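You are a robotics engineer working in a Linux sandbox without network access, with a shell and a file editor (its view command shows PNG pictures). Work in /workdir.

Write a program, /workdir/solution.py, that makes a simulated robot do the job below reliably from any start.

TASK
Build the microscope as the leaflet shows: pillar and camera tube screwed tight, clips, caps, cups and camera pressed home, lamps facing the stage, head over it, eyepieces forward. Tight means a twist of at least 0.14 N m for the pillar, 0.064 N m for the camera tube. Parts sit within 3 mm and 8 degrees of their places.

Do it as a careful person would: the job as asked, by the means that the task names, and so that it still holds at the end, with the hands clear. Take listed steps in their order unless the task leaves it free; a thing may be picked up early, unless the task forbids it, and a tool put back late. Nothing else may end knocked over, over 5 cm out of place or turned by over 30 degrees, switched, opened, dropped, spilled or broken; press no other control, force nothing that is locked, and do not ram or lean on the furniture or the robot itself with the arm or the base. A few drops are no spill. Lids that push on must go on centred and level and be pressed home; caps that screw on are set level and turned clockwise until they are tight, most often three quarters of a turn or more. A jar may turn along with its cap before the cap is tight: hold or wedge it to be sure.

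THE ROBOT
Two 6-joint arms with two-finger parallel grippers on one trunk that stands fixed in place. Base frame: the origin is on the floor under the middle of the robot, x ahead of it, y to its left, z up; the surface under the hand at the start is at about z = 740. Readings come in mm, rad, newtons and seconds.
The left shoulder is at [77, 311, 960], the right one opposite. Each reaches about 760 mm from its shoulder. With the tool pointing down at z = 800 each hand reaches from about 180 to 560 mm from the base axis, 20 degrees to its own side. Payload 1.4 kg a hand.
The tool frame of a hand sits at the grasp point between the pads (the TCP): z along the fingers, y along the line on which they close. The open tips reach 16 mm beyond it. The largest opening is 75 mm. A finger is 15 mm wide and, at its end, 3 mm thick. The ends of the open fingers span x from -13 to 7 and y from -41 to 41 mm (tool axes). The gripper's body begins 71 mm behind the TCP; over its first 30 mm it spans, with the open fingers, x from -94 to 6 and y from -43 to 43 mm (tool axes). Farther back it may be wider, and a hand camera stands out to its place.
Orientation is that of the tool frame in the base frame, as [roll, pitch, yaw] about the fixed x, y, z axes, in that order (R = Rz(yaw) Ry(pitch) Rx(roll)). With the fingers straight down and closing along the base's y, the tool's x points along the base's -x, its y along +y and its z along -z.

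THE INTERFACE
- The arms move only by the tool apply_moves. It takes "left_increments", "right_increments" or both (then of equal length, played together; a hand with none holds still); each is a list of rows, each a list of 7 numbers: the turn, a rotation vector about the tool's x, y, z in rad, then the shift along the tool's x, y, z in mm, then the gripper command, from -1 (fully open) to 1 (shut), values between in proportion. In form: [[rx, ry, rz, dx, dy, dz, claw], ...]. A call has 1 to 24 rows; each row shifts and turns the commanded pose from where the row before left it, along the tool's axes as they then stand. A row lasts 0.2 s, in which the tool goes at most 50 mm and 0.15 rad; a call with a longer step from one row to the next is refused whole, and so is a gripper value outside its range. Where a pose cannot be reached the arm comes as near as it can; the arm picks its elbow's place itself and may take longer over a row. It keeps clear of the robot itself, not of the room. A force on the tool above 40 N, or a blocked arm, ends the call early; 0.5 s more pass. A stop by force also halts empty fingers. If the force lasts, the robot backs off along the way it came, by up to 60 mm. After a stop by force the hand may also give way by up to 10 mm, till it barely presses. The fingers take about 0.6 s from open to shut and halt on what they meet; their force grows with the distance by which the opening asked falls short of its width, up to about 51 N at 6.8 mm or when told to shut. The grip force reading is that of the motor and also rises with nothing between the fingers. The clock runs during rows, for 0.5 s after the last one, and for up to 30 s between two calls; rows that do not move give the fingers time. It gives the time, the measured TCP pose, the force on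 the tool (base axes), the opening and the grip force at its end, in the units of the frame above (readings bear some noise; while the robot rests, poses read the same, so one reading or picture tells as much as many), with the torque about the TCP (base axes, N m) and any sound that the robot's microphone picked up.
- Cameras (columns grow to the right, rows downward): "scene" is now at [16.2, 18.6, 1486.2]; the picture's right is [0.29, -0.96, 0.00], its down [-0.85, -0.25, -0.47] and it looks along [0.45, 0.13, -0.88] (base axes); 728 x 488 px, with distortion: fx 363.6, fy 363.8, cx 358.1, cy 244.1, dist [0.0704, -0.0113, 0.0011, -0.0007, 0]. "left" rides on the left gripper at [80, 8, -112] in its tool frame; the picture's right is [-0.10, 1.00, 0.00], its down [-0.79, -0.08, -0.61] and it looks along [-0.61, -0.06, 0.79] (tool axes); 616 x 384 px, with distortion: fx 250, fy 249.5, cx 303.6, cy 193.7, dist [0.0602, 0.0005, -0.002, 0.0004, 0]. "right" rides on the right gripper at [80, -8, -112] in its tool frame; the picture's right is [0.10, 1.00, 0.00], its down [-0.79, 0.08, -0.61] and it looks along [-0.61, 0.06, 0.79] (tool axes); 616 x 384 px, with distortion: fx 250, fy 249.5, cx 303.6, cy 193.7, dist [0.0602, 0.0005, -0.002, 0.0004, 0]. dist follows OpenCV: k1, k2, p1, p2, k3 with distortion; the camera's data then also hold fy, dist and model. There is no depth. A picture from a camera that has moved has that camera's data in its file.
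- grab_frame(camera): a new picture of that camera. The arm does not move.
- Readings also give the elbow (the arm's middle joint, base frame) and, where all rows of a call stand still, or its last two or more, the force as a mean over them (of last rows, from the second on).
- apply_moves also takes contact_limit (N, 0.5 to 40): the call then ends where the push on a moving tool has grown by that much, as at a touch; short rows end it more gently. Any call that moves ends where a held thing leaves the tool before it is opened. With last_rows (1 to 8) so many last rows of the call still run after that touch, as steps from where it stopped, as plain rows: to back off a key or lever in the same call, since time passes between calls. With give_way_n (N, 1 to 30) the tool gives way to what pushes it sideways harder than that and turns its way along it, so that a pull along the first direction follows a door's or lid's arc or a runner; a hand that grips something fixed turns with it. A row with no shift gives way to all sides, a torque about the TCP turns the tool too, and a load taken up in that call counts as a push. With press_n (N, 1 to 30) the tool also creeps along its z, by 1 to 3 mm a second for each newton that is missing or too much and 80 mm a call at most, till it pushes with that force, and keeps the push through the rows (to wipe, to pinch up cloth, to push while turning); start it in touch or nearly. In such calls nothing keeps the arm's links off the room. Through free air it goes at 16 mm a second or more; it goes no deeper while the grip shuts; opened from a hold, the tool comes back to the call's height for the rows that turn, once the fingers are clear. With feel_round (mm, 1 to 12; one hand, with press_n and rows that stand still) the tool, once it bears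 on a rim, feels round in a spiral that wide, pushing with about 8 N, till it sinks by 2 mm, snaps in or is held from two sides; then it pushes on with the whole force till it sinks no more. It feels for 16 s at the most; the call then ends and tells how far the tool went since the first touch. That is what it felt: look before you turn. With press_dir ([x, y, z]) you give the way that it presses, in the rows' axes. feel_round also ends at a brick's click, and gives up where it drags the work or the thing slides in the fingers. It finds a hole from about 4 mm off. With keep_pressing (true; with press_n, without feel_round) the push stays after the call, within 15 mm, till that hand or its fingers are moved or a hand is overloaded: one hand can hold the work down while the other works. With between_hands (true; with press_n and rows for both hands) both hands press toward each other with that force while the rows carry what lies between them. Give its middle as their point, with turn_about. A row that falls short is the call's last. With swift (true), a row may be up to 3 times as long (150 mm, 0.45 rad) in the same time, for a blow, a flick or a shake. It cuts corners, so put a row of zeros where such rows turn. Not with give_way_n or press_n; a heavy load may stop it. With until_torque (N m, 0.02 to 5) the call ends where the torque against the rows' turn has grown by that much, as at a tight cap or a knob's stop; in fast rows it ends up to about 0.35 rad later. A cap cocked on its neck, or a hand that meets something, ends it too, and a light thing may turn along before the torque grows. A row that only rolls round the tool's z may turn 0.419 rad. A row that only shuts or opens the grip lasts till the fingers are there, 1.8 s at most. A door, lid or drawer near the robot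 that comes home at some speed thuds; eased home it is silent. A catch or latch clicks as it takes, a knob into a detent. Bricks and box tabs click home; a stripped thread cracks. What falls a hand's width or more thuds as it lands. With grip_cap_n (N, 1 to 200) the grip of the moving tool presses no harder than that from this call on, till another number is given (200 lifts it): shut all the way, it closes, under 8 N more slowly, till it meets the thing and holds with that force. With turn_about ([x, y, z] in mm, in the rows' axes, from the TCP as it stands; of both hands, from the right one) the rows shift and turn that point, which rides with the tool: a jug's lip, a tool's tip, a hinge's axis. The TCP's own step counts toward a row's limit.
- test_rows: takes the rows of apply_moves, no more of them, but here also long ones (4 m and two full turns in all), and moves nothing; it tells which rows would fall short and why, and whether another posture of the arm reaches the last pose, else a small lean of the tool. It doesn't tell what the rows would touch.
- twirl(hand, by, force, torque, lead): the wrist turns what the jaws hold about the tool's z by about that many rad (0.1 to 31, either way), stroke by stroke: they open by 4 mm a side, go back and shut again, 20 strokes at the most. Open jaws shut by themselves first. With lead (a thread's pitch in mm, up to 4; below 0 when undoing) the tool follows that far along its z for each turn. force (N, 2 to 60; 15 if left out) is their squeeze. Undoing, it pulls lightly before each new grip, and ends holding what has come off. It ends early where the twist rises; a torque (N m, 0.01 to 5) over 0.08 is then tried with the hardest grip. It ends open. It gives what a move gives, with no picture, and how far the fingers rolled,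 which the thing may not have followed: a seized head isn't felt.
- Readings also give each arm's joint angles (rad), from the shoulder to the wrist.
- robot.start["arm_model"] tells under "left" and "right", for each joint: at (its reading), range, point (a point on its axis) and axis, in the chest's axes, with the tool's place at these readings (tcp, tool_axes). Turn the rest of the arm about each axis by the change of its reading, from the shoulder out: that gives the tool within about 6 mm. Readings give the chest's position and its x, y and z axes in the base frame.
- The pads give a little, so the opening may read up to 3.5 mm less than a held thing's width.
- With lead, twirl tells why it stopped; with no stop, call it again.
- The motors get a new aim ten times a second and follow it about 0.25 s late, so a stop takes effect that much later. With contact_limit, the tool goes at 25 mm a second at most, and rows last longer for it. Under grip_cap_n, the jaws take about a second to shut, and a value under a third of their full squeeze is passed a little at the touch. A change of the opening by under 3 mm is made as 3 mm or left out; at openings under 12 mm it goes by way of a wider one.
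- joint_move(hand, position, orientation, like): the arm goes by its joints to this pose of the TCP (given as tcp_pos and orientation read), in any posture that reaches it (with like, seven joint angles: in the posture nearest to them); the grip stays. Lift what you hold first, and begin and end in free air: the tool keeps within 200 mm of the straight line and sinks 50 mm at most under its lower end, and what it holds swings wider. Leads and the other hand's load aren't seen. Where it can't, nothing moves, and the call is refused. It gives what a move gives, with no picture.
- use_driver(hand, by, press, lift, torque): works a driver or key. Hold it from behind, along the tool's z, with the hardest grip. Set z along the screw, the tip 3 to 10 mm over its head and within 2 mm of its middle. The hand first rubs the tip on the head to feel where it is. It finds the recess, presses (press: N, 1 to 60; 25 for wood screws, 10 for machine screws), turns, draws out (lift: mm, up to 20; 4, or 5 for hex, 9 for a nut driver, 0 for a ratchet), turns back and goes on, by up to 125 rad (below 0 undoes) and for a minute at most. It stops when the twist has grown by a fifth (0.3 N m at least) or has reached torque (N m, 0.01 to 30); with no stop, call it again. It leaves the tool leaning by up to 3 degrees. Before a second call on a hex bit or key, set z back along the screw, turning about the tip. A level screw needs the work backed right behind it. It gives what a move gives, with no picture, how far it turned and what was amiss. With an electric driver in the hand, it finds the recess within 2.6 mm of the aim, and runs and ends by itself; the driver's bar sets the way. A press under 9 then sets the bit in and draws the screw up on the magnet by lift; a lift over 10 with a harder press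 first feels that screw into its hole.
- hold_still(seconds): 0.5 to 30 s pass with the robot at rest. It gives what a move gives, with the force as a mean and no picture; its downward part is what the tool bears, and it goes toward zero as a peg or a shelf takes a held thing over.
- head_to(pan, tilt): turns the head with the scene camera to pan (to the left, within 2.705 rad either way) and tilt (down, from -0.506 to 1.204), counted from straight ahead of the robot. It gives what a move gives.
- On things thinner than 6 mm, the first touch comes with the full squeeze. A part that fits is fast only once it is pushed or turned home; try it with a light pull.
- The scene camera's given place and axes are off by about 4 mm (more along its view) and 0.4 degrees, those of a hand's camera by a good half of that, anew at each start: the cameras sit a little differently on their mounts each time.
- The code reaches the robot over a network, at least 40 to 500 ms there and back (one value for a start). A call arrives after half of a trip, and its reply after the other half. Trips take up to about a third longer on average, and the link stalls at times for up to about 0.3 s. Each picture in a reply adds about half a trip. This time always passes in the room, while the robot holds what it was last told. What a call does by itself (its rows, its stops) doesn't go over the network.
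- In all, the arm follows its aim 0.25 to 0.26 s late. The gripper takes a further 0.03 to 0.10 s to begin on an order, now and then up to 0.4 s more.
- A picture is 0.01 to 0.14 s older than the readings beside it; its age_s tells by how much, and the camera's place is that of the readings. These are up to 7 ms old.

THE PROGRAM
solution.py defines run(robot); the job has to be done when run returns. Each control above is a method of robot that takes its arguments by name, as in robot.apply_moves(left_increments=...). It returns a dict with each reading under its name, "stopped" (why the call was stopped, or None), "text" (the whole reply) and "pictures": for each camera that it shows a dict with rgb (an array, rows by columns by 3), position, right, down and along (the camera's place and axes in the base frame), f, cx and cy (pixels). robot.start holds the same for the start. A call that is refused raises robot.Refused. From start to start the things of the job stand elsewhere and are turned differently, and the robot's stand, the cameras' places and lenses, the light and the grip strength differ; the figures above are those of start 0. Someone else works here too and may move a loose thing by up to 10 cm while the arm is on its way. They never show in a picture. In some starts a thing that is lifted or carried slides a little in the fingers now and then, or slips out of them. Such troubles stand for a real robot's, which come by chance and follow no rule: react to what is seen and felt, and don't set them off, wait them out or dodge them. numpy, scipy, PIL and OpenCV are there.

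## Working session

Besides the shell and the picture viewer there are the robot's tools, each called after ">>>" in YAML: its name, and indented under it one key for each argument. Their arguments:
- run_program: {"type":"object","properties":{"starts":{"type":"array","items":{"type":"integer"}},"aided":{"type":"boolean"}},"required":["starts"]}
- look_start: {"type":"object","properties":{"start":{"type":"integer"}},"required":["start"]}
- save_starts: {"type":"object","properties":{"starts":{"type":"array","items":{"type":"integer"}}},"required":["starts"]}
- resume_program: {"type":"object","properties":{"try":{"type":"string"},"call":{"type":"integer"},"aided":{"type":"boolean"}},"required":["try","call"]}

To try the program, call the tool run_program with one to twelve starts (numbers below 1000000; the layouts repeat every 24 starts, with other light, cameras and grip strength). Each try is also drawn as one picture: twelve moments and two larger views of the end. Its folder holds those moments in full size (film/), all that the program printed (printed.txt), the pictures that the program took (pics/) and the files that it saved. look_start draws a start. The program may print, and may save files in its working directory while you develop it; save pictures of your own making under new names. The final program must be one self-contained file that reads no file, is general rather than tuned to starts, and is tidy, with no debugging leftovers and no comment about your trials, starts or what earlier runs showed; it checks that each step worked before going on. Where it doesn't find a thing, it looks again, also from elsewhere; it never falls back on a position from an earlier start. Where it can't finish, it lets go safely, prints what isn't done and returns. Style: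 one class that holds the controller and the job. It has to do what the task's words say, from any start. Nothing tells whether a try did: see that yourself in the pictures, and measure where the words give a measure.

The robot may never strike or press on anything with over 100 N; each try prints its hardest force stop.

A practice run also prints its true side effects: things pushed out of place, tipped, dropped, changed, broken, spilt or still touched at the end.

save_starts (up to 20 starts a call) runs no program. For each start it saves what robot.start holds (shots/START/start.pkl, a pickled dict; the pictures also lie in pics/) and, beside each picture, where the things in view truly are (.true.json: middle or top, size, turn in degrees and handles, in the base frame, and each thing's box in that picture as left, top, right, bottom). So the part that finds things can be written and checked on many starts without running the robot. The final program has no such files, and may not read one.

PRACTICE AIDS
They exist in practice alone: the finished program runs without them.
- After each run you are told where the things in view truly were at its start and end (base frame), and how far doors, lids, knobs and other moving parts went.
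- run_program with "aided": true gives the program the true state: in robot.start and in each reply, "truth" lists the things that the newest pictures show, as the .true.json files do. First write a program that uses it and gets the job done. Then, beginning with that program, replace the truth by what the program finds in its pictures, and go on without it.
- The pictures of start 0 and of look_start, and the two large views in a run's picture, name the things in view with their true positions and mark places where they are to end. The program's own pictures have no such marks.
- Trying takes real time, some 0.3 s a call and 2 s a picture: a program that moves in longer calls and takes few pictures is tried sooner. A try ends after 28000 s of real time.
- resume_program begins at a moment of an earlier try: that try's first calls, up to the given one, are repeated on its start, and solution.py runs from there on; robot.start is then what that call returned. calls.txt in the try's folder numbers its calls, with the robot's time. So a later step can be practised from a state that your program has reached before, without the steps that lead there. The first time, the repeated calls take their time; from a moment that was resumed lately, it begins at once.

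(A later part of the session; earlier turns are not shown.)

```bash
cd /workdir; cat src/h_space.py
```

```text
# ---------------------------------------------------------------- free room, and the ways through it

FAR = 30.0
OTHER = {"left": "right", "right": "left"}
PARK = np.array([0, -0.7, 1.6, 0.3, 0, 0])
SIGHT = np.linspace([18, 0, -15], [70, 0, -115], 9)
PADDED = RADII + np.concatenate([np.clip((10 - BALLS[:, 2]) * 0.04, 0, 6), np.full(len(RADII) - len(BALLS), 10)])


class Space:
    """What one arm may run into. Postures are true joint angles, and a gap is never counted as more than FAR.

    For plans, the other arm is taken to be parked."""

    def __init__(self, belief, hand, without=(), parked=False):
        self.hand, self.foot, self.mat, self.floor, self.failed = hand, belief.foot(hand), belief.mat, belief.floor, belief.failed
        self.bend = belief.bend(hand, belief.read[hand])
        self.solids = [(thing.shape, belief.pose(thing)) for thing in belief.things
                       if thing not in without and thing.holder != hand]
        self.solids += [(BENCH, frame([0, self.mat[0, 1], TABLE])), (TRUNK, np.eye(4))]
        other = OTHER[hand]
        self.other = apply(belief.foot(other), balls(other, PARK if parked else belief.posture(other), belief.width[other]))

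    def postures(self, tools):
        return backward(self.hand, inverse(self.foot) @ tools)

    def tools(self, postures):
        return self.foot @ forward(self.hand, postures)

    def slack(self, postures):
        return slack(postures - self.bend)

    def gap(self, points, radii, solids=None):
        """The least gap between the surroundings and each row of balls."""
        gaps = np.minimum(points[..., 2] - self.floor, (self.mat[1] + 8 - points[..., :2]).min(-1)) - radii
        shape, gaps, points = gaps.shape, gaps.ravel(), points.reshape(-1, 3)
        radii = np.broadcast_to(radii, shape).ravel()
        low, high = points.min(0) - radii.max() - FAR, points.max(0) + radii.max() + FAR
        for solid, pose in self.solids if solids is None else solids:
            middle, reach = apply(pose, solid.middle), np.abs(pose[:3, :3]) @ (solid.high - solid.middle)
            if (middle + reach > low).all() and (middle - reach < high).all():
                near = np.flatnonzero(points[:, 2] - radii < middle[2] + reach[2] + FAR)
                near = near[(np.abs(points[near] - middle) - reach).max(1) < radii[near] + FAR]
                gaps[near] = np.minimum(gaps[near], solid.distance((points[near] - pose[:3, 3]) @ pose[:3, :3]) - radii[near])
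        near = np.flatnonzero(SIDE[self.hand] * points[:, 1] - radii < (SIDE[self.hand] * self.other[:, 1] + RADII).max() + FAR)
        if len(near):
            big = RADII > 12
            apart = cdist(points[near], self.other[big]) - RADII[big] - 15
            gaps[near] = np.minimum(gaps[near], apart.min(1) - radii[near])
        return np.minimum(gaps.reshape(shape), FAR)

    def clearance(self, postures, width, load=None):
        """The gaps that the fingertips leave, and those of the rest of the arm with its load (a shape and its pose)."""
        gaps = self.gap(apply(self.foot, balls(self.hand, postures, width)), PADDED)
        tips = np.flatnonzero(BALLS[:, 2] > -10)
        rest = np.delete(gaps, tips, -1).min(-1)
        if load is not None:
            rest = np.minimum(rest, self.gap(spread(self.tools(postures) @ load[1], load[0].sparse), 2).min(-1))
        return gaps[..., tips].min(-1), rest

    def passable(self, start, end, width, load, margin):
        """Whether the joints may go straight from one posture to another; near the ends the margin shrinks."""
        ends = self.tools(np.linspace(start, end, 6))
        far = np.linalg.norm(np.diff(ends[:, :3, 3], axis=0), axis=1).sum() + 150 * np.abs(end - start)[3:].max()
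        share = np.linspace(0, 1, int(far / 20) + 3)
        gaps = np.minimum(*self.clearance(start + share[:, None] * (end - start), width, load))
        return (gaps >= np.minimum(margin, np.minimum(gaps[0] + 0.1 * far * share, gaps[-1] + 0.1 * far * (1 - share)) - 1)).all()

    def route(self, start, end, width, load=None):
        """Postures that lead from one posture to another, or None."""
        if self.passable(start, end, width, load, 20):
            return [end]
        random, ends = np.random.default_rng(1), self.tools(np.array([start, end]))
        steps = (unit(random.normal(0, 1, (2, 14, 3)) + Z - ends[:, None, :3, 2]) * random.uniform(30, 150, (2, 14, 1)))
        steps[:, :3], steps[:, 3:5] = np.outer([40, 80, 140], [-0.3, 0, 1]), -ends[:, None, :3, 2] * [[40], [90]]
        near = self.postures(frames(ends[:, None, :3, 3] + steps, ends[:, None, :3, :3])).reshape(-1, 6)
        share = random.uniform(0, 1, (300, 1))
        vias = start + share * (end - start)
        vias += random.uniform(0, 0.8, (300, 1)) * (PARK - vias) * [0.3, 1, 1, 1, 0.5, 0] + random.normal(0, 0.2, (300, 6))
        vias = np.vstack([near[self.slack(near) > 0.05], vias[self.slack(vias) > 0.1]])
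        nodes = np.vstack([start, end, vias[np.minimum(*self.clearance(vias, width, load)) > 12][:90]])
        lengths = cdist(nodes * [3, 3, 2, 1, 1, 0.5], nodes * [3, 3, 2, 1, 1, 0.5]) + 0.3
        for margin in (20, 9):
            graph, checked = lengths.copy(), set()
            for _ in range(250):
                cost, before = dijkstra(graph, indices=1, return_predecessors=True)
                if not np.isfinite(cost[0]):
                    break
                path = [0]
                while path[-1] != 1:
                    path.append(before[path[-1]])
                for a, b in zip(path, path[1:]):
                    if (a, b) not in checked and not self.passable(nodes[a], nodes[b], width, load, margin):
                        graph[a, b] = graph[b, a] = np.inf
                        break
                    checked.add((a, b))
                else:
                    return list(nodes[path[1:]])
        return None

    def access(self, grips, tools, out, spare, exact=True, graze=0.3):
        """What it costs to take or leave a part at each row of tool poses, one for each of its grips, when the part
        leaves along out, the fingers open by spare and the margins round the gripper may be cut into by graze."""
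        costs, open_ = np.full(tools.shape[:2], np.inf), tools[..., 2, 2] < 0.2
        tools, which = tools[open_], np.nonzero(open_)[1]
        stages = np.stack([tools, tools @ frame(-35 * Z), frames(tools[:, :3, 3] + out, tools[:, :3, :3])], 1)
        postures = self.postures(stages)
        room = self.slack(postures).min(1)
        cost = np.where(room > 0.045 - 0.02 * graze, grips.costs[which] + 0.12 / np.maximum(room, 0.01), np.inf)
        cost += 3 * np.maximum(1.15 - postures[:, 0, 2], 0)
        for failed in self.failed:
            cost += 3 * np.maximum(1 - np.linalg.norm((tools - failed) * [1, 1, 1, 0.02], axis=(1, 2)), 0)
        good = np.flatnonzero(np.isfinite(cost))
        if len(good):
            low = (spread(tools[good], BALLS[:, :3])[..., 2] - PADDED[:len(BALLS)]).min(1)
            cost[good[low < TABLE - graze]] = np.inf
        for stage in range(3 if exact else 0):
            good = np.flatnonzero(np.isfinite(cost))
            if len(good):
                tips, rest = self.clearance(postures[good, stage], np.minimum(grips.widths + spare, 75)[which[good]])
                squeeze = 1.5 / (np.maximum(rest, -0.8) + 1.5) + 1 / (np.maximum(tips, -0.5) + 1.5)
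                cost[good] += np.where((tips > -graze) & (rest > 0.5 - 2 * graze), squeeze * (1 if stage == 0 else 0.4), np.inf)
        good = np.flatnonzero(np.isfinite(cost) & exact)
        if len(good):
            cost[good] += np.clip(-self.gap(spread(tools[good], SIGHT), 8, self.solids[:-2]).min(1) / 6, 0, 1.5)
        costs[open_] = cost
        return costs


class Stop:
    """A pose that a part may be taken from or left at, with its twins and what each grip of each hand costs there.

    With skews, the fingers may come at the part turned by so much about the vertical; it swings in as they shut."""

    def __init__(self, kind, poses, out, cost=0.0, seated=False, skews=(0,)):
        self.grips, self.out, self.cost, self.seated, self.exact = Grips.of(kind), out, cost, seated, False
        self.poses, self.skews = np.repeat(poses, len(skews), 0), np.tile(skews, len(poses))
        self.spares = np.minimum(self.grips.spares, 7 if seated else 14) + 30 * max(skews)

    def tools(self, twins=slice(None)):
        tools, turns = self.poses[twins, None] @ self.grips.tools, spin(2, self.skews[twins])[..., None, :, :]
        points = spread(self.poses[twins], self.grips.points)
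        return frames(points - (turns @ points[..., None])[..., 0], turns) @ tools if self.skews.any() else tools

    def rate(self, spaces, exact, graze=0.3):
        costs = np.hstack([space.access(self.grips, self.tools(), self.out, self.spares, exact, graze) for space in spaces])
        costs += 6 * np.abs(self.skews)[:, None] + np.where(np.tile(self.grips.weak, len(spaces)) & self.seated, np.inf, 0)
        self.exact, self.twin, self.costs = exact, costs.argmin(0), costs.min(0) + (0 if exact else 0.9)


class Leg:
    """One hand takes a part at one stop and leaves it at the next. The tool's pose as it comes (take), once the part
    has lined up (grip) and the pinched point count from the part, whose pose is this one at first and goal at last."""

    def __init__(self, hand, grip, pose, start, twin, end, end_twin):
        grips, own = start.grips, inverse(pose) @ start.poses[twin]
        self.hand, self.start, self.end, self.width, self.spare = hand, start, end, grips.widths[grip], start.spares[grip]
        self.take, self.grip = inverse(pose) @ start.tools([twin])[0, grip], own @ grips.tools[grip]
        self.point, self.goal = apply(own, grips.points[grip]), end.poses[end_twin] @ inverse(own)


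def free_spots(belief, part, clear):
    """Places on the mat with the most room round them, spread over what the arms reach and away from points to keep clear."""
    low, high = belief.mat
    grid = np.mgrid[max(low[0] + 45, 240):600:20, low[1] + 60:high[1] - 60:20].reshape(2, -1).T
    room = np.full(len(grid), 140.0)
    for thing in belief.things:
        if thing is not part:
            room = np.minimum(room, cdist(grid, apply(belief.pose(thing), thing.shape.cloud[::3])[:, :2]).min(1))
    for point in clear:
        room[np.linalg.norm(grid - point[:2], axis=1) < 150] = 0
    room -= np.hypot(*(part.shape.high - part.shape.middle)[:2]) if part.kind not in ("lamp", "clip") else part.shape.radius
    room = np.minimum(room, np.minimum(high[1] - grid[:, 1], 200) - 70)
    spots = []
    for wish in ((380, 0), (300, 0), (460, 0), (380, 130), (380, -130), (400, 300), (400, -300), (300, 200), (300, -200)):
        merit = np.where(room > 10, np.minimum(room, 70) - 0.3 * np.linalg.norm(grid - wish, axis=1), -np.inf)
        for spot in spots:
            merit[np.linalg.norm(grid - spot, axis=1) < 45] = -np.inf
        if np.isfinite(merit.max()):
            spots.append(grid[merit.argmax()])
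    return spots


def table_stops(belief, part, clear=()):
    """The ways to lay a part on free places of the mat: as is usual for it, or as it lies now."""
    ups, now = RESTS[part.kind], resting(part.kind, belief.pose(part)[2, :3])[2, :3]
    if all(abs(now[2] - up[2]) > 0.3 if part.kind in ROUND else angle(now, resting(part.kind, up)[2, :3]) > 0.5 for up in ups):
        ups = ups + [now]
    return [Stop(part.kind, twins(part.kind, resting(part.kind, up, spot, yaw)), 25 * Z, 2.0)
            for spot in free_spots(belief, part, clear) for up in ups
            for yaw in np.arange(1 if part.kind in ROUND and up is Z else 12) * 4 * STEP]


def last_resorts(belief, part):
    """Ways to leave a held part just over the mat that suit the grip as it is; the lower it then lies the better."""
    stops, spots = [], free_spots(belief, part, ())
    for tilt in np.arange(-3, 3) * 12 * DEG:
        tool = frame(axes=spin(1, math.pi + tilt))
        pose = tool @ part.pose
        pose = shifted(pose, -apply(pose, part.shape.centre) * [1, 1, 0])
        low = min(apply(pose, part.shape.cloud)[:, 2].min(), (apply(tool, BALLS[:, :3])[:, 2] - PADDED[:len(BALLS)]).min())
        poses = [frames([*spot, TABLE - low], spin(2, np.arange(12) * 4 * STEP)) @ pose for spot in spots]
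        stops += [Stop(part.kind, there, 25 * Z, 0.5 * (apply(pose, part.shape.centre)[2] - low)) for there in poses]
    return stops


def seat_stops(belief, part, seat):
    """The seat as a stop; a part that swivels there may also be put in turned, at a cost."""
    pose = belief.pose(seat.parent) @ seat.pose @ frame(seat.drop * Z)
    out = pose[:3, 2] * (seat.entry + 12)
    if seat.kind not in SWIVELS:
        return [Stop(seat.kind, about_z(pose, np.arange(24) * 2 * STEP) if seat.kind in ROUND else twins(seat.kind, pose), out, 0, True)]
    stops, space = [], Space(belief, "left", [part, seat.parent], True)
    for yaw in np.arange(-11, 13) * 2 * STEP:
        sweep = about_z(pose, np.linspace(0, yaw, int(abs(yaw) / STEP) + 1))
        above = SHAPES[seat.kind].sparse[SHAPES[seat.kind].sparse[:, 2] > 1]
        gaps = space.gap(spread(sweep, above), 0).min(1)
        if gaps.min() >= min(gaps[0] - 0.3, 3):
            stops.append(Stop(seat.kind, sweep[-1:], out, 1.5 + abs(yaw) if yaw else 0, True))
    return stops


def plan(belief, part, goals, hands=tuple(SIDE)):
    """The cheapest way of a part to one of these stops, over the table where need be. Gives its cost and its legs."""
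    kind, count = part.kind, len(Grips.of(part.kind).tools)
    spaces, pose = [Space(belief, hand, [part], True) for hand in hands], belief.pose(part)
    stops, best = [None] + goals, (np.inf, [])
    for stop in stops[1:]:
        stop.rate(spaces, False)
    for by_table, skewed in ((False, False), (True, False), (True, True)):
        if skewed or not by_table:
            skews = np.arange(-4, 5) * 10 * DEG if skewed and not (kind in ROUND and abs(pose[2, 2]) > 0.7) else (0,)
            stops[0] = Stop(kind, twins(kind, pose), Z * (45 if kind == "head" else 25), skews=skews)
            stops[0].rate([Space(belief, hand, (), True) for hand in hands] if skewed else spaces, True, 1.2)
        else:
            for stop in table_stops(belief, part):
                stop.rate(spaces, False)
                stops.append(stop)
        while True:
            costs, fees = np.array([stop.costs for stop in stops]), np.array([stop.cost for stop in stops])
            final = np.array([stop in goals for stop in stops])
            total, trails = np.where(np.arange(len(stops)) == 0, 0, np.inf), [[] for _ in stops]
            for _ in range(4 if by_table else 1):
                holding = np.where(final, np.inf, total)[:, None] + costs
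                reached = holding.min(0) + costs + fees[:, None]
                trails = [trails[holding[:, grip].argmin()] + [(holding[:, grip].argmin(), grip, i)]
                          if reached[i, grip] < total[i] else trails[i] for i, grip in enumerate(reached.argmin(1))]
                total = np.minimum(total, reached.min(1))
            end = np.where(final, total, np.inf).argmin()
            unsure = [stops[i] for _, _, i in trails[end] if not stops[i].exact]
            if not unsure:
                break
            unsure[-1].rate(spaces, True)
        if final[end] and np.isfinite(total[end]):
            best = total[end], [Leg(hands[grip // count], grip % count, stops[a].poses[0] if a else pose, stops[a], stops[a].twin[grip],
                                    stops[b], stops[b].twin[grip]) for a, grip, b in trails[end]]
        if best[0] < (12 if by_table else 6):
            break
    return best


def neighbours(belief, part):
    """The loose parts within a gripper's width of a part, nearest first, and those of them that lie in its way up."""
    gaps, upon, pose = {}, [], belief.pose(part)
    for thing in belief.of(*HANDLES):
        if thing is not part and thing.holder is None and not thing.lost:
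            cloud = apply(thing.pose, thing.shape.cloud)
            gaps[thing] = part.shape.distance(apply(inverse(pose), cloud)).min()
            if gaps[thing] < 20 and any(part.shape.distance(apply(inverse(pose), cloud - h * Z)).min() < min(gaps[thing], 0) - 1
                                        for h in range(2, 22, 2)):
                upon.append(thing)
    return sorted((thing for thing in gaps if gaps[thing] < 100), key=gaps.get), upon


def best_goal(belief, part, stops):
    """The cost, the stop and the pose at which a held part is best left, with the grip as it truly is."""
    space, tool = Space(belief, part.holder), inverse(part.pose)
    grip = SimpleNamespace(costs=np.zeros(1), widths=np.array([belief.width[part.holder] + 1]))
    best = (np.inf, None, None)
    for stop in stops:
        poses = stop.poses
        if part.kind in ROUND and len(poses) == 2:
            poses = about_z(poses[0], np.arange(48) * STEP)
            poses = poses[np.abs((poses @ tool)[:, 2, 1]) < 0.3]
        if len(poses):
            costs = space.access(grip, (poses @ tool)[:, None], stop.out, 7, graze=1.8)[:, 0] + stop.cost
            if costs.min() < best[0]:
                best = costs.min(), stop, poses[costs.argmin()]
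    return best


def swung(belief, part, turns):
    """The move in the room of a seated part that turns by one angle about its own axis and by another with its bearer."""
    move = np.eye(4)
    for thing, turn in zip((part, part.holder), turns):
        move = turned(move, turn * belief.pose(thing)[:3, 2], belief.pose(thing)[:3, 3])
    return move


def best_stroke(belief, part, turns):
    """The grip that best turns a seated part and its bearer by these angles, or by as much of them as one stroke can.

    Gives a leg and the share of the angles that the stroke does; or None."""
    pose, grips, count = belief.pose(part), Grips.of(part.kind), max(math.ceil(np.abs(turns * [1, 2]).max() / STEP - 1e-6), 1)
    if part.kind in ROUND:
        starts = about_z(pose, np.arange(48) * math.copysign(STEP, turns[0]))
        cases, rows = [(starts, [part])], (np.arange(48)[:, None] + np.arange(count + 1)) % 48
    else:
        starts, rows, riders = pose[None], np.arange(count + 1)[None], [part]
        for _ in range(2):
            riders += [thing for thing in belief.things if thing.holder in riders]
        own, whole = (np.array([swung(belief, part, share * turns * way) @ pose for share in np.linspace(0, 1, count + 1)])
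                      for way in ([1, 0], [1, 1]))
        cases = [(starts, [part]), (own, riders)] + [(whole, riders + [part.holder])] * bool(turns[1])
    stop, lean = Stop(part.kind, starts, np.zeros(3)), 1 + grips.tools[:, 2, 2]
    for spare in (14, 8):
        stop.spares, best = np.minimum(grips.spares, spare), (np.inf,)
        for hand in SIDE:
            costs = functools.reduce(np.maximum, (Space(belief, hand, without, True).access(
                grips, poses[:, None] @ grips.tools, np.zeros(3), stop.spares) for poses, without in cases))
            costs = np.maximum.accumulate(costs[rows], 1)[:, 1:] + 2 * lean + 2.5 * count / np.arange(1, count + 1)[:, None]
            best = min(best, (costs.min(), hand, *np.unravel_index(costs.argmin(), costs.shape)))
        if len(best) > 1:
            _, hand, twin, length, grip = best
            return Leg(hand, grip, pose, stop, twin, stop, twin), (length + 1) / count
    return None


def best_stamp(belief, part, hands=tuple(SIDE)):
    """The hand and the tool's pose, in a seated part's frame, that bring both fingertips to bear on its top; or None."""
    height, width = TOPS[part.kind]
    tilts = np.repeat(np.arange(-8, 6) * STEP, 24)
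    axes = spin(2, np.tile(np.arange(24) * 2 * STEP, 14)) @ spin(1, math.pi + tilts)
    corners = np.column_stack([np.clip(2.2 - 40 * tilts, -3, 7.5), 0 * tilts, 16.2 + 0 * tilts])
    tools = frames(height * Z - (axes @ corners[..., None])[..., 0], axes)
    stamps = SimpleNamespace(widths=np.full(len(tools), width), costs=2 * tilts ** 2)
    pose = belief.pose(part)
    costs = np.array([Space(belief, hand, [part], True).access(stamps, (pose @ tools)[None], 12 * pose[:3, 2], 0)[0] for hand in hands])
    which, best = np.unravel_index(costs.argmin(), costs.shape)
    return (hands[which], tools[best]) if np.isfinite(costs.min()) else None
```

```bash
cd /workdir; python dev/story.py 035 2>&1 | cut -c1-220 | head -150
```

```text
035_start4 filt:125 plat:179 {204 plate does not lie flat in its recess x4} clip:147 {431 something is in way at clip; 447 POP} clip:161 {608 POP} FAILED lamp:44 {655 left arm stopped: stopped in row 24 (left hand): forc
035_start5 filt:128 plat:49 clip:282 {197 clip is not in grip x2; 432 POP; 455 POP} clip:133 {505 something is in way at clip; 543 POP; 562 POP} lamp:38 lamp:142 {696 right arm finds no free way x2; 719 left arm finds no
035_start9 filt:147 plat:46 clip:465 {212 left arm stopped: stopped in row 9 (left hand): held thing left tool; 537 clip does not go in; 574 something is in way at clip; 653 POP} FAILED clip:51 {677 something is in way a
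035_start10 filt:125 plat:63 clip:64 clip:540 {334 something is in way at clip; 679 clip does not go in; 787 POP} lamp:98 {794 left arm stopped: out of reach} lamp:119 {966 right arm finds no free way} pill:226 slee:41 a
035_start11 filt:128 plat:64 clip:91 {254 POP; 279 POP} clip:133 {327 something is in way at clip; 412 POP} lamp:81 lamp:108 {563 right arm finds no free way} pill:190 {646 right arm stopped: out of reach} slee:38 arm:38
035_start14 filt:134 {80 eyepiece has been moved} plat:74 clip:97 {302 POP} clip:106 {407 POP} lamp:82 {428 something is in way at lamp} lamp:396 {528 right arm stopped: out of reach; 743 lamp does not go in; 844 base ha
035_start15 filt:128 plat:54 clip:99 FAILED clip:560 {358 right arm stopped: stopped in row 3 (right hand): held thing left tool; 384 (clip LOST); 442 (clip LOST); 496 (clip LOST); 548 (clip LOST); 548 clip is not found;
035_start19 filt:210 {82 (clip LOST)} plat:65 clip:160 {321 right arm stopped: stopped in row 6 (right hand): held thing left tool} clip:104 lamp:60 lamp:78 pill:123 slee:36 arm:112 {891 something is in way at arm x2} ca
035_start20 filt:156 plat:214 {255 plate does not lie flat in its recess x4} clip:98 {464 POP} clip:138 {577 POP; 602 POP} lamp:61 lamp:117 pill:149 slee:37 arm:79 {1031 arm sticks on its way in} cap:48 head:44 tube:147 
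035_start21 filt:137 plat:80 clip:86 {300 POP} FAILED clip:261 {421 clip has not snapped in x8} lamp:70 lamp:56 pill:211 slee:40 arm:82 cap:41 head:39 tube:157 head:19 FAILED arm:3 {1279 no hand can turn arm x8} FAILED c
035_start22 filt:200 {94 left arm stopped: stopped in row 18 (left hand): held thing left tool} plat:40 clip:100 clip:143 lamp:57 lamp:100 pill:204 slee:36 arm:62 cap:36 head:58 tube:134 head:30 {1184 something is in way
035_start23 filt:125 plat:75 clip:65 {261 POP} clip:499 {585 clip does not go in; 760 POP} lamp:53 lamp:164 pill:139 slee:39 arm:81 cap:45 head:85 {1354 something is in way at head} tube:150 head:28 {1532 something is in
```

```bash
cd /workdir; cat dev/harness.py; cat dev/t52.py
```

```text
import sys,os,glob,json,pickle,time,importlib.util,traceback
os.environ['OMP_NUM_THREADS']=os.environ['OPENBLAS_NUM_THREADS']='1'
import numpy as np, cv2
cv2.setNumThreads(1)
def load():
    src=''.join(open(f).read() for f in sorted(glob.glob('/workdir/src/[a-z]_*.py')))
    open('prog.py','w').write(src); spec=importlib.util.spec_from_file_location('prog',os.path.abspath('prog.py')); m=importlib.util.module_from_spec(spec); sys.modules['prog']=m; spec.loader.exec_module(m); return m
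sys.path.insert(0,'/workdir/dev'); P=load(); np.set_printoptions(precision=1,suppress=True,linewidth=220)
class Tap:
    def __init__(s,robot): s.r=robot; s.n=0; s.start=robot.start; s.Refused=robot.Refused; s.sounds=[]; s.truth=None
    def __getattr__(s,k):
        f=getattr(s.r,k)
        def g(**kw):
            s.n+=1; r=f(**kw)
            for l in r['text'].split('\n'):
                if any(w in l.lower() for w in('sound','click','thud','crack','hear')): s.sounds.append(l); LOG.write('   SOUND %d %s %s\n'%(s.n,l,r.get('heard')))
            if r.get('truth'): s.truth=r['truth']
            if 'reach' in r['text']: LOG.write('   REACH %d %s\n'%(s.n,[l for l in r['text'].split('\n') if 'reach' in l]))
            if r.get('stopped'): LOG.write('   STOP %d %s\n'%(s.n,r['stopped']))
            return r
        return g
LOG=open('log.txt','w',buffering=1); JL=open('joints.txt','w',buffering=1); os.makedirs('seen',exist_ok=True)
def fmt(w):
    if isinstance(w,np.ndarray) and w.shape==(6,): return '[%.1f %.1f %.1f|%.1f %.1f %.1f]'%(*w[:3],*np.degrees(w[3:]))
    if isinstance(w,(float,np.floating)): return '%.2f'%w
    if isinstance(w,(list,tuple)): return '('+' '.join(map(fmt,w))+')'
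    return str(w)
SH={id(v):k for k,v in P.SHAPES.items()}
def dump(obj,f):
    p=pickle.Pickler(open(f,'wb')); p.persistent_id=lambda o:SH.get(id(o)) if isinstance(o,P.Shape) else None; p.dump(obj)
def undump(f):
    u=pickle.Unpickler(open(f,'rb')); u.persistent_load=lambda k:P.SHAPES[k]; return u.load()
class Dev(P.Builder):
    def note(s,*w): LOG.write('%d '%s.robot.n+' '.join(map(fmt,w))+s.err+'\n'); s.err=''
    err=''
    def spy(s,hand):
        if not AIDED: return ''
        if not s.robot.truth: s.robot.grab_frame(camera=hand)
        return [(x['name'][-6:],x['centre'][2],x['yaw']) for x in s.things() if x['name'] in('pillar','camera tube','microscope head','focus arm') and x['centre'][2]>840]
    def spy_on(s,part):
        if s.robot.truth: s.against(part)
        return ''
    def things(s): T=s.robot.truth or []; return T['things'] if isinstance(T,dict) else T
    def look(s,name,*a,**k):
        s.robot.truth=None; n=s.robot.n+1
        try: return super().look(name,*a,**k)
        finally:
            p=s.view.picture
            if a and s.robot.truth: s.against(a[-1] if a[-1].holder is not None or a[0].holder is None else a[0])
            dump((s.view.name,p.rgb,p.lens,p.distortion,p.read,s.belief),'seen/%d.pkl'%n)
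            if AIDED: TRUTH[n]=s.things()
    def miss(s,t,T):
        B=s.belief; m=P.apply(B.pose(t),t.shape.middle); c=[x for x in T if NAMES.get(x['name'])==t.kind]
        if not c: return None
        x=min(c,key=lambda x:np.linalg.norm(m-x['centre'])); return m-x['centre'],x
    def against(s,t):
        B=s.belief; T=s.things(); e,b=s.miss(t,T),s.miss(t.seat.parent if t.seat else B.things[1],T)
        if e: s.err=' ~%s t%.0f/%s y%s z%s'%((e[0]-(b[0] if b else 0)).round(1),P.angle(B.pose(t)[:3,2],P.Z)/P.DEG,e[1]['tilt'],e[1]['yaw'],e[1]['centre'][2])
    def search(s,everywhere):
        s.note('SEARCH',everywhere,[t.kind for t in s.belief.things if t.lost]); n=s.robot.n; lost=[t for t in s.belief.things if t.lost]; super().search(everywhere); P.TRACE.clear()
        T=[x for k,v in TRUTH.items() if k>n for x in v]; b=s.miss(s.belief.things[1],T); out=[]
        for t in lost:
            e=None if t.lost else s.miss(t,T)
            if t.lost or (e and np.linalg.norm(e[0]-(b[0] if b else 0))>7): out.append(t.kind+(' LOST' if t.lost else str(e[0].round())))
        import resource; s.note('SEARCHED',out,'MB',resource.getrusage(0).ru_maxrss//1024); s.save('search')
    def play(s,hand,aims,**k):
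        try: super().play(hand,aims,**k)
        finally:
            r=s.belief.read[hand]; JL.write('%d %s lag %s fr %s tcp %s w %.1f f %s\n'%(s.robot.n,hand[0],((P.backward(hand,s.aim[hand])-r-s.lead(hand,r))*1e3).round(),(s.friction(hand,r)*1e3).round(),s.belief.pose(hand)[:3,3],s.belief.width[hand],np.array(s.reply[hand+'_wrist_force'])))
        if time.time()>T0+s.limit*60 or os.path.getsize('/workdir/tmp/crashes')>=s.crashes: raise SystemExit
    limit=999; crashes=7
    def save(s,tag):
        dump((s.robot.n,{k:v for k,v in s.__dict__.items() if k not in('robot','view','reply','setbacks')}),'state_%d.pkl'%s.robot.n); pickle.dump(TRUTH,open('truth.pkl','wb'))
        s.note('== SAVED',tag,'clock %.0f cpu %.0f real %.0f'%(s.reply['clock'],time.process_time(),time.time()-T0))
    def restore(s,f):
        s.robot.n,d=undump(f); s.__dict__.update(d); s.drift={h:20 for h in P.SIDE}; s.take(s.robot.start)
    def achieve(s,seat):
        if seat.kind in s.skip and seat.part is None: return None
        n=s.robot.n
        try: why=super().achieve(seat)
        except Exception:
            LOG.write('CRASH '+traceback.format_exc()); why='crash'; open('/workdir/tmp/crashes','a').write('x')
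            try: s.recover()
            except Exception: LOG.write('CRASH '+traceback.format_exc())
        if s.robot.n>n or why: s.note('== FAILED' if why else '== DONE',seat.kind,why or ''); s.save(seat.kind)
        return why if seat.kind in('pillar','sleeve','arm','head') and seat.part is None else None
    skip=()
TRUTH={}; T0=time.time(); AIDED=False
NAMES={'microscope base':'base','blue filter':'filter','stage plate':'plate','spot lamp':'lamp','spacer sleeve':'sleeve','focus arm':'arm','microscope head':'head','eyepiece':'eyepiece','stage clip':'clip','pillar':'pillar','pillar cap':'cap','camera tube':'tube','microscope camera':'camera','eye cup':'cup'}
"replay watches of held clips with the two-view grip check"
from show import *
import re
class Fake(Builder):
    def __init__(s,B): s.belief=B; s.ev=[]
    def note(s,*w): s.ev.append('%s %.2f>%.2f'%(w[0],w[2],w[3]))
kind=sys.argv[1]; E=[]
for run in sorted(glob.glob('/workdir/runs/035_start*')):
    T=pickle.load(open(run+'/truth.pkl','rb')); carry=None
    for l in open(run+'/log.txt'):
        if ' grasp ' in l: carry=None
        if ' watch ((' not in l or l.count('(')<3: continue
        n=int(l.split()[0]); name,p,B=seen(run,n); part=next((t for t in B.things if t.holder in SIDE),None)
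        if part is None or part.kind!=kind or n not in T or not os.path.exists(f'{run}/seen/{n-1}.pkl'): continue
        name0,p0,_=seen(run,n-1); F=Fake(B); views=[SimpleNamespace(name=name0,picture=p0),SimpleNamespace(name=name,picture=p)]
        c=[x for x in T[n]+T.get(n-1,[]) if kind in x['name']]; b=[x for x in T[n]+T.get(n-1,[]) if 'base' in x['name']]
        if not c or not b: continue
        def err():
            m=apply(B.pose(part),part.shape.middle); x=min(c,key=lambda x:np.linalg.norm(m-x['centre'])); base=B.of('base')[0]
            return m-x['centre']-(apply(B.pose(base),base.shape.middle)-b[0]['centre']),angle(B.pose(part)[:3,2],Z)/DEG,x['tilt']
        e0=err()
        for _ in range(2):
            F.check_grip(part,views); sh=[F.fit(part,None,v) for v in views]
        e1=err(); E.append([np.linalg.norm(e0[0]),np.linalg.norm(e1[0]),abs(e0[1]-e0[2]),abs(e1[1]-e1[2])])
        if F.ev or max(E[-1][2:])>3 or max(E[-1][:2])>2.5: print(run[-7:],n,'err %.1f>%.1f tilt %.0f>%.0f true %.0f'%(*E[-1][:2],e0[1],e1[1],e0[2]),[s and round(s,2) for s in sh],F.ev)
print(len(E),np.median(E,0),np.mean(E,0))
```

```bash
cd /workdir; python dev/story.py 035 2>&1 | fold -w 2000; cat src/d_picture.py
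```

```text
035_start4 filt:125 plat:179 {204 plate does not lie flat in its recess x4} clip:147 {431 something is in way at clip; 447 POP} clip:161 {608 POP} FAILED lamp:44 {655 left arm stopped: stopped in row 24 (left hand): force on tool passed ; 656 R: left arm cannot reach x4; 656 left arm cannot reach; 656 R: left arm cannot reach x4; 656 left arm cannot reach; 656 R: left arm cannot reach x4; 656 left arm cannot reach; 656 R: left arm cannot reach x4; 656 left arm cannot reach; 656 R: left arm cannot reach x4; 656 left arm cannot reach; 656 R: left arm cannot reach x4; 656 left arm cannot reach; 656 R: left arm cannot reach x4; 656 left arm cannot reach; 656 R: left arm cannot reach x4} lamp:168 {661 base has been moved; 678 camera has been moved; 702 eyepiece has been moved; 726 tube has been moved} pill:134 slee:56 {964 sleeve has been moved} arm:39 cap:40 head:80 {1154 left arm finds no free way} FAILED tube:201 {1178 base has been moved; 1201 eyepiece has been moved; 1229 tube is not in grip x3; 1310 base has been moved; 1344 tube is not in grip x2} head:11 FAILED lamp:0 {1385 no hand can turn lamp x8} FAILED clip:0 {1385 no hand can turn clip x8} eyep:36 eyep:126 cup:106 {1599 something is in way of cup} cup:130 {1718 eyepiece is not seen where it was} 
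035_start5 filt:128 plat:49 clip:282 {197 clip is not in grip x2; 432 POP; 455 POP} clip:133 {505 something is in way at clip; 543 POP; 562 POP} lamp:38 lamp:142 {696 right arm finds no free way x2; 719 left arm finds no free way x3} pill:152 slee:36 arm:46 cap:44 head:99 {1074 right arm cannot reach; 1096 R: head has been moved} tube:168 head:88 {1333 something is in way at head x4} FAILED arm:3 {1405 no hand can turn arm x8} came:49 eyep:46 eyep:40 cup:43 cup:40 FAILED arm:14 {1638 no hand can turn arm x8} FAILED lamp:0 {1640 no hand can turn lamp x8} lamp:21 
035_start9 filt:147 plat:46 clip:465 {212 left arm stopped: stopped in row 9 (left hand): held thing left tool; 537 clip does not go in; 574 something is in way at clip; 653 POP} FAILED clip:51 {677 something is in way at clip; 686 clip has been moved; 709 no hand reaches clip and its seat x6} lamp:80 lamp:105 pill:141 slee:37 arm:42 cap:43 head:56 {1171 something is in way at head; 1175 left arm finds no free way} tube:157 {1228 something is in way at tube} head:28 {1381 something is in way at head} came:42 eyep:48 eyep:39 cup:87 {1550 something is in way of cup} cup:42 
035_start10 filt:125 plat:63 clip:64 clip:540 {334 something is in way at clip; 679 clip does not go in; 787 POP} lamp:98 {794 left arm stopped: out of reach} lamp:119 {966 right arm finds no free way} pill:226 slee:41 arm:38 cap:46 head:81 tube:193 head:16 came:39 eyep:45 eyep:48 cup:50 cup:43 head:31 FAILED arm:3 {1906 no hand can turn arm x8} lamp:24 lamp:18 
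035_start11 filt:128 plat:64 clip:91 {254 POP; 279 POP} clip:133 {327 something is in way at clip; 412 POP} lamp:81 lamp:108 {563 right arm finds no free way} pill:190 {646 right arm stopped: out of reach} slee:38 arm:38 cap:45 head:154 {934 something is in way at head; 943 head has been moved; 988 right arm finds no free way} tube:176 head:16 FAILED arm:3 {1262 no hand can turn arm x8} FAILED clip:0 {1265 no hand can turn clip x8} came:42 eyep:43 eyep:39 cup:38 cup:48 FAILED arm:17 {1490 no hand can turn arm x8} lamp:16 lamp:20 FAILED clip:3 {1528 no hand can turn clip x8} 
035_start14 filt:134 {80 eyepiece has been moved} plat:74 clip:97 {302 POP} clip:106 {407 POP} lamp:82 {428 something is in way at lamp} lamp:396 {528 right arm stopped: out of reach; 743 lamp does not go in; 844 base has been moved x2} pill:180 {930 base has been moved} FAILED slee:84 {1073 base has been moved x8} 
035_start15 filt:128 plat:54 clip:99 FAILED clip:560 {358 right arm stopped: stopped in row 3 (right hand): held thing left tool; 384 (clip LOST); 442 (clip LOST); 496 (clip LOST); 548 (clip LOST); 548 clip is not found; 599 (clip LOST); 599 clip is not found; 651 (clip LOST); 651 clip is not found; 705 (clip LOST); 705 clip is not found; 762 (clip LOST); 762 clip is not found; 814 (clip[ 116. -173.  -15.]); 838 no hand reaches clip and its seat x2} lamp:67 lamp:134 pill:135 slee:39 arm:80 cap:46 head:104 {1408 something is in way at head} tube:168 head:16 FAILED arm:3 {1630 no hand can turn arm x8} lamp:18 FAILED clip:2 {1651 no hand can turn clip x8} came:94 eyep:37 eyep:33 cup:37 cup:41 
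035_start19 filt:210 {82 (clip LOST)} plat:65 clip:160 {321 right arm stopped: stopped in row 6 (right hand): held thing left tool} clip:104 lamp:60 lamp:78 pill:123 slee:36 arm:112 {891 something is in way at arm x2} cap:80 head:231 {1044 right arm stopped: stopped in row 24 (right hand): arm was blocked; 1045 R: right arm stopped: stopped in row 9 (right hand): arm was blocked x3; 1048 R: right arm stopped: stopped in row 10 (right hand): arm was blocked; 1050 right arm stopped: stopped in row 24 (right hand): arm was blocked; 1071 head has been moved; 1094 left arm stopped: stopped in row 13 (left hand): arm was blocked; 1095 R: left arm stopped: stopped in row 10 (left hand): arm was blocked; 1096 R: left arm stopped: stopped in row 9 (left hand): arm was blocked x3; 1100 left arm stopped: stopped in row 9 (left hand): arm was blocked; 1101 R: left arm stopped: stopped in row 9 (left hand): arm was blocked x4; 1113 something is in way at head; 1134 (tube[-32. 442.  -0.]); 1147 R: head has been moved; 1166 (head LOST)} FAILED tube:611 {1285 (tube LOST); 1345 (tube LOST); 1406 (tube LOST); 1463 (tube LOST); 1463 tube is not found; 1518 (tube LOST); 1518 tube is not found; 1580 (tube LOST); 1580 tube is not found; 1638 (tube LOST); 1638 tube is not found; 1693 (tube LOST); 1693 tube is not found; 1753 (tube LOST); 1753 tube is not found; 1813 (tube LOST); 1813 tube is not found; 1870 (tube LOST); 1870 tube is not found} 
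035_start20 filt:156 plat:214 {255 plate does not lie flat in its recess x4} clip:98 {464 POP} clip:138 {577 POP; 602 POP} lamp:61 lamp:117 pill:149 slee:37 arm:79 {1031 arm sticks on its way in} cap:48 head:44 tube:147 head:38 arm:16 FAILED clip:2 {1342 no hand can turn clip x8} came:39 eyep:37 eyep:42 cup:46 cup:47 FAILED arm:14 {1568 no hand can turn arm x8} lamp:19 lamp:20 FAILED clip:2 {1608 no hand can turn clip x8} 
035_start21 filt:137 plat:80 clip:86 {300 POP} FAILED clip:261 {421 clip has not snapped in x8} lamp:70 lamp:56 pill:211 slee:40 arm:82 cap:41 head:39 tube:157 head:19 FAILED arm:3 {1279 no hand can turn arm x8} FAILED clip:0 {1282 no hand can press clip home x8} came:40 eyep:42 eyep:42 cup:52 cup:43 head:31 FAILED arm:3 {1532 no hand can turn arm x8} lamp:20 lamp:21 FAILED clip:3 {1576 no hand can press clip home x8} 
035_start22 filt:200 {94 left arm stopped: stopped in row 18 (left hand): held thing left tool} plat:40 clip:100 clip:143 lamp:57 lamp:100 pill:204 slee:36 arm:62 cap:36 head:58 tube:134 head:30 {1184 something is in way at head} arm:20 came:44 eyep:51 eyep:66 cup:42 cup:43 head:27 FAILED arm:4 {1493 no hand can turn arm x8} lamp:17 
035_start23 filt:125 plat:75 clip:65 {261 POP} clip:499 {585 clip does not go in; 760 POP} lamp:53 lamp:164 pill:139 slee:39 arm:81 cap:45 head:85 {1354 something is in way at head} tube:150 head:28 {1532 something is in way at head} arm:17 FAILED came:248 {1707 something is in way at camera x4; 1773 camera is not in grip; 1780 left arm cannot reach; 1793 something is in way at camera x2} eyep:35 eyep:54 cup:40 cup:94 {2020 cup has not snapped in} [['2066', 'something is in way at camera', 2], ['2103', 'left arm stopped: stopped in row 4 (left hand): held thing left tool', 1], ['2116', 'something is in way at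 camera', 1], ['2139', 'camera is not in grip', 2], ['2168', 'left arm cannot reach', 1]]
# ---------------------------------------------------------------- pictures and the edges in them

TABLE = 740.0


class Picture:
    """One picture with its lens, and the camera's pose as the robot reads it."""

    def __init__(self, data):
        self.rgb = np.asarray(data["rgb"])
        self.height, self.width = self.rgb.shape[:2]
        self.lens = np.array([[data["f"], 0, data["cx"]], [0, data["fy"], data["cy"]], [0, 0, 1.0]])
        self.distortion = np.array(data["dist"], float)
        self.read = frame(data["position"], square(np.column_stack([data["right"], data["down"], data["along"]])))

    @property
    @functools.lru_cache(maxsize=4)
    def smooth(self):
        return cv2.GaussianBlur(self.rgb.astype(np.float32), (0, 0), 0.7)

    def project(self, points):
        """Pixels of points given in the camera's frame."""
        depth = np.maximum(points[..., 2], 1e-3)
        x, y = np.clip(points[..., 0] / depth, -2.2, 2.2), np.clip(points[..., 1] / depth, -2.2, 2.2)
        k1, k2, p1, p2, _ = self.distortion
        r2 = x * x + y * y
        scale = 1 + (k1 + k2 * np.minimum(r2, 3.5)) * np.minimum(r2, 3.5)
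        return np.stack([self.lens[0, 0] * (x * scale + 2 * p1 * x * y + p2 * (r2 + 2 * x * x)) + self.lens[0, 2],
                         self.lens[1, 1] * (y * scale + p1 * (r2 + 2 * y * y) + 2 * p2 * x * y) + self.lens[1, 2]], -1)

    def rays(self, pixels):
        """Unit rays through pixels, in the camera's frame."""
        flat = cv2.undistortPointsIter(np.asarray(pixels, float).reshape(-1, 1, 2), self.lens, self.distortion,
                                       None, None, (cv2.TERM_CRITERIA_COUNT, 12, 0)).reshape(-1, 2)
        return unit(np.column_stack([flat, np.ones(len(flat))]))

    def contains(self, pixels, margin=0):
        return ((pixels[..., 0] >= margin) & (pixels[..., 0] <= self.width - 1 - margin)
                & (pixels[..., 1] >= margin) & (pixels[..., 1] <= self.height - 1 - margin))

    def sample(self, pixels, image=None):
        pixels = np.asarray(pixels, np.float32)
        return cv2.remap(self.smooth if image is None else image, pixels[..., 0], pixels[..., 1], cv2.INTER_LINEAR,
                         borderMode=cv2.BORDER_REPLICATE)


def cast(scene, camera, rays):
    """Depth, material and owner (index into the scene, -1 for the table) along rays of a camera."""
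    rays = rays @ camera[:3, :3].T
    depth = np.where(rays[:, 2] < -1e-3, (TABLE - 6 - camera[2, 3]) / np.minimum(rays[:, 2], -1e-3), 1e5)
    material, owner = np.where(depth < 1500, MAT, NOTHING), np.full(len(rays), -1)
    for index, (shape, pose) in enumerate(scene):
        far, kind = shape.cast((camera[:3, 3] - pose[:3, 3]) @ pose[:3, :3], rays @ pose[:3, :3])
        nearer = far < depth
        depth[nearer], material[nearer], owner[nearer] = far[nearer], kind[nearer], index
    return depth, material, owner


class Edges:
    """The visible edges of one thing of a scene, and the picture's contrast across each of them."""

    STEP = 0.5

    def __init__(self, picture, camera, scene, index, most=360):
        shape, pose = scene[index]
        self.picture = picture
        seen = inverse(camera) @ pose
        points, directions, exists = shape.outline(inverse(seen)[:3, 3])
        inside = apply(seen, points)
        pixels = picture.project(inside)
        tangents = picture.project(inside + 0.2 * directions @ seen[:3, :3].T) - pixels
        sight = np.linalg.norm(tangents, axis=1) * inside[:, 2] / (0.2 * picture.lens[0, 0])
        ids = np.flatnonzero(exists & (inside[:, 2] > 20) & picture.contains(pixels, 3) & (sight > 0.25))
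        ids = ids[np.linspace(0, len(ids) - 1, min(len(ids), 3 * most)).astype(int)]
        self.count = 0
        if not len(ids):
            return
        far = np.linalg.norm(inside[ids], axis=1)
        ids = ids[cast(scene, camera, inside[ids] / far[:, None])[0] > far - 1.2]
        if not len(ids):
            return
        normals = unit(tangents[ids])[:, ::-1] * [1, -1]
        far = np.linalg.norm(inside[ids], axis=1)
        beside = np.concatenate([pixels[ids] + way * normals for way in (-1.6, -0.3, 0.3, 1.6)])
        depth, material, owner = (v.reshape(4, -1) for v in cast(scene, camera, picture.rays(beside)))
        sharp = (material[1] != material[2]) | (np.abs(depth[1] - depth[2]) > 6)
        sharp |= (material[0] != material[3]) & (ids >= len(points) - len(shape.ridges))
        thin = (material[0] == material[3]) & (material[1] != material[2])
        before, after = np.where(thin, material[1], material[0]), np.where(thin, material[2], material[3])
        contrast = COLOURS[after] - COLOURS[before]
        hidden = ((owner != index) & (owner >= 0) & ((depth < far - 2) | (material == NOTHING))).any(0)
        keep = sharp & ~hidden & (owner == index).any(0) & (np.linalg.norm(contrast, axis=1) > 45)
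        keep = np.flatnonzero(keep)
        keep = keep[np.linspace(0, len(keep) - 1, min(len(keep), most)).astype(int)]
        self.ids, self.count = ids[keep], len(keep)
        self.points, self.pixels, self.normals = points[self.ids], pixels[self.ids], normals[keep]
        self.shiny = ((before == METAL) | (after == METAL))[keep] & ((before != BLACK) & (after != BLACK))[keep]
        self.weight = np.where(self.shiny, 0.5, 1.0)
        self.contrast, self.before, self.after = contrast[keep], before[keep], after[keep]

    def measure(self, reach):
        """Samples the picture across each edge, so many pixels to both sides."""
        self.reach, contrast, before, after = reach, self.contrast, self.before, self.after
        self.offsets = np.arange(-self.reach, self.reach + 0.01, self.STEP)
        steps = np.arange(-self.reach - 1, self.reach + 1.01, self.STEP)
        line = self.pixels[:, None] + steps[None, :, None] * self.normals[:, None]
        sideways = self.normals[:, None, ::-1] * [0.8, -0.8]
        colours = (self.picture.sample(line + sideways) + self.picture.sample(line - sideways)) / 2
        change = colours[:, 4:] - colours[:, :-4]
        level = (colours[:, 4:] + colours[:, :-4]).mean(2) / 2
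        response = np.einsum("nsc,nc->ns", change, unit(contrast))
        grey = change.sum(2) / math.sqrt(3)
        green = (change @ [-0.75, 0.65, 0.1]) * ((after == MAT).astype(float) - (before == MAT))[:, None]
        on_mat = ((after == MAT) | (before == MAT))[:, None]
        shiny = np.where(on_mat, np.maximum(2.0 * green + 0.45 * np.abs(grey), 0),
                         0.8 * np.where(((before == WHITE) | (after == WHITE))[:, None], response, np.abs(grey)))
        response = np.where(self.shiny[:, None], shiny, response) * self.picture.contains(line[:, 2:-2])
        clearness = np.maximum(response, 0) / (0.25 * level + 25)
        self.strength = np.clip((clearness - 0.1) / 0.45, 0, 1)
        left, middle, right = response[:, :-2], response[:, 1:-1], response[:, 2:]
        peak = (middle > left) & (middle >= right)
        self.peaks = self.offsets[1:-1] + self.STEP * np.clip((right - left) / np.maximum(
            2 * (2 * middle - left - right), 1e-9), -0.5, 0.5)
        self.belief = peak * self.strength[:, 1:-1] * (0.6 + 0.4 * np.minimum(clearness[:, 1:-1] / 2, 1))

    def score(self, moves):
        """How well the edges fit when each is moved along its normal; one row of moves per guess."""
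        columns = np.rint((moves + self.reach) / self.STEP).astype(int)
        found = self.strength[np.arange(self.count), np.clip(columns, 0, len(self.offsets) - 1)]
        return (found * (np.abs(moves) <= self.reach)) @ self.weight / self.weight.sum()

    def match(self, moves, spread):
        """For each edge, where the picture has it and how sure that is, given that it is expected at moves."""
        likely = self.belief * np.exp(-0.5 * ((self.peaks - moves[:, None]) / spread) ** 2)
        total = likely.sum(1)
        return (likely * self.peaks).sum(1) / np.maximum(total, 1e-9), self.weight * total / (total + 0.15)

    def motion(self, camera, pose):
        """Where the edges lie along their normals for these poses, and how that changes with a step of the thing."""
        world = apply(pose, self.points)
        inside = (world - camera[:3, 3]) @ camera[:3, :3]
        pixels = self.picture.project(inside)
        slopes = np.stack([((self.picture.project(inside + 0.05 * axis) - pixels) * self.normals).sum(1) / 0.05
                           for axis in (X, Y, Z)], 1) @ camera[:3, :3].T
        return ((pixels - self.pixels) * self.normals).sum(1), np.hstack([slopes, cross(world - pose[:3, 3], slopes)])


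def search(edges, slopes, prior):
    """The step, drawn from a wide prior, under which the edges fit best."""
    random, root = np.random.default_rng(0), np.linalg.cholesky(prior)
    middle, scatter, best = np.zeros(6), np.eye(6), np.zeros((1, 6))
    for _ in range(8):
        guesses = np.vstack([best, middle + random.standard_normal((700, 6)) @ scatter.T])
        merit = edges.score(guesses @ (slopes @ root).T) - 0.004 * (guesses ** 2).sum(1)
        best = guesses[np.argsort(-merit)[:24]]
        middle, scatter = best[:5].mean(0), np.linalg.cholesky(np.cov(best.T) + 2e-4 * np.eye(6))
    return root @ best[0]


def align(picture, camera, scene, index, prior):
    """Fits a thing's edges, given the covariance of its pose against the camera.

    Gives the step to where it is seen, the information in the picture about that step with its gradient,
    and the share and the number of its edges that were found; None if too little of it is in view."""
    shape, start = scene[index]
    scene, step, stiff = list(scene), np.zeros(6), np.linalg.inv(prior)
    edges = Edges(picture, camera, scene, index)
    if edges.count < 14:
        return None
    slopes = edges.motion(camera, start)[1]
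    doubt = math.sqrt(np.percentile(((slopes @ prior) * slopes).sum(1), 85))
    if doubt > 1.7:
        edges.measure(min(round(3 * doubt) + 2, 45))
        step = search(edges, slopes, prior)
    for spreads in ([(2.5, 1.8, 1.3)] if doubt > 4 else []) + [(1.6, 1.2, 0.9, 0.8)]:
        if step.any():
            scene[index] = shape, nudged(start, step)
            edges = Edges(picture, camera, scene, index)
            if edges.count < 14:
                return step, np.zeros((6, 6)), np.zeros(6), 0.0, 0.0
        edges.measure(round(3 * spreads[0]))
        for width in spreads:
            moves, slopes = edges.motion(camera, nudged(start, step))
            found, weight = edges.match(moves, width)
            information = slopes.T @ (slopes * weight[:, None]) / width ** 2
            gradient = slopes.T @ (weight * (found - moves)) / width ** 2 + information @ step
            step = np.linalg.solve(stiff + information, gradient)
    return step, information, gradient, weight.sum() / edges.weight.sum(), weight.sum()
```

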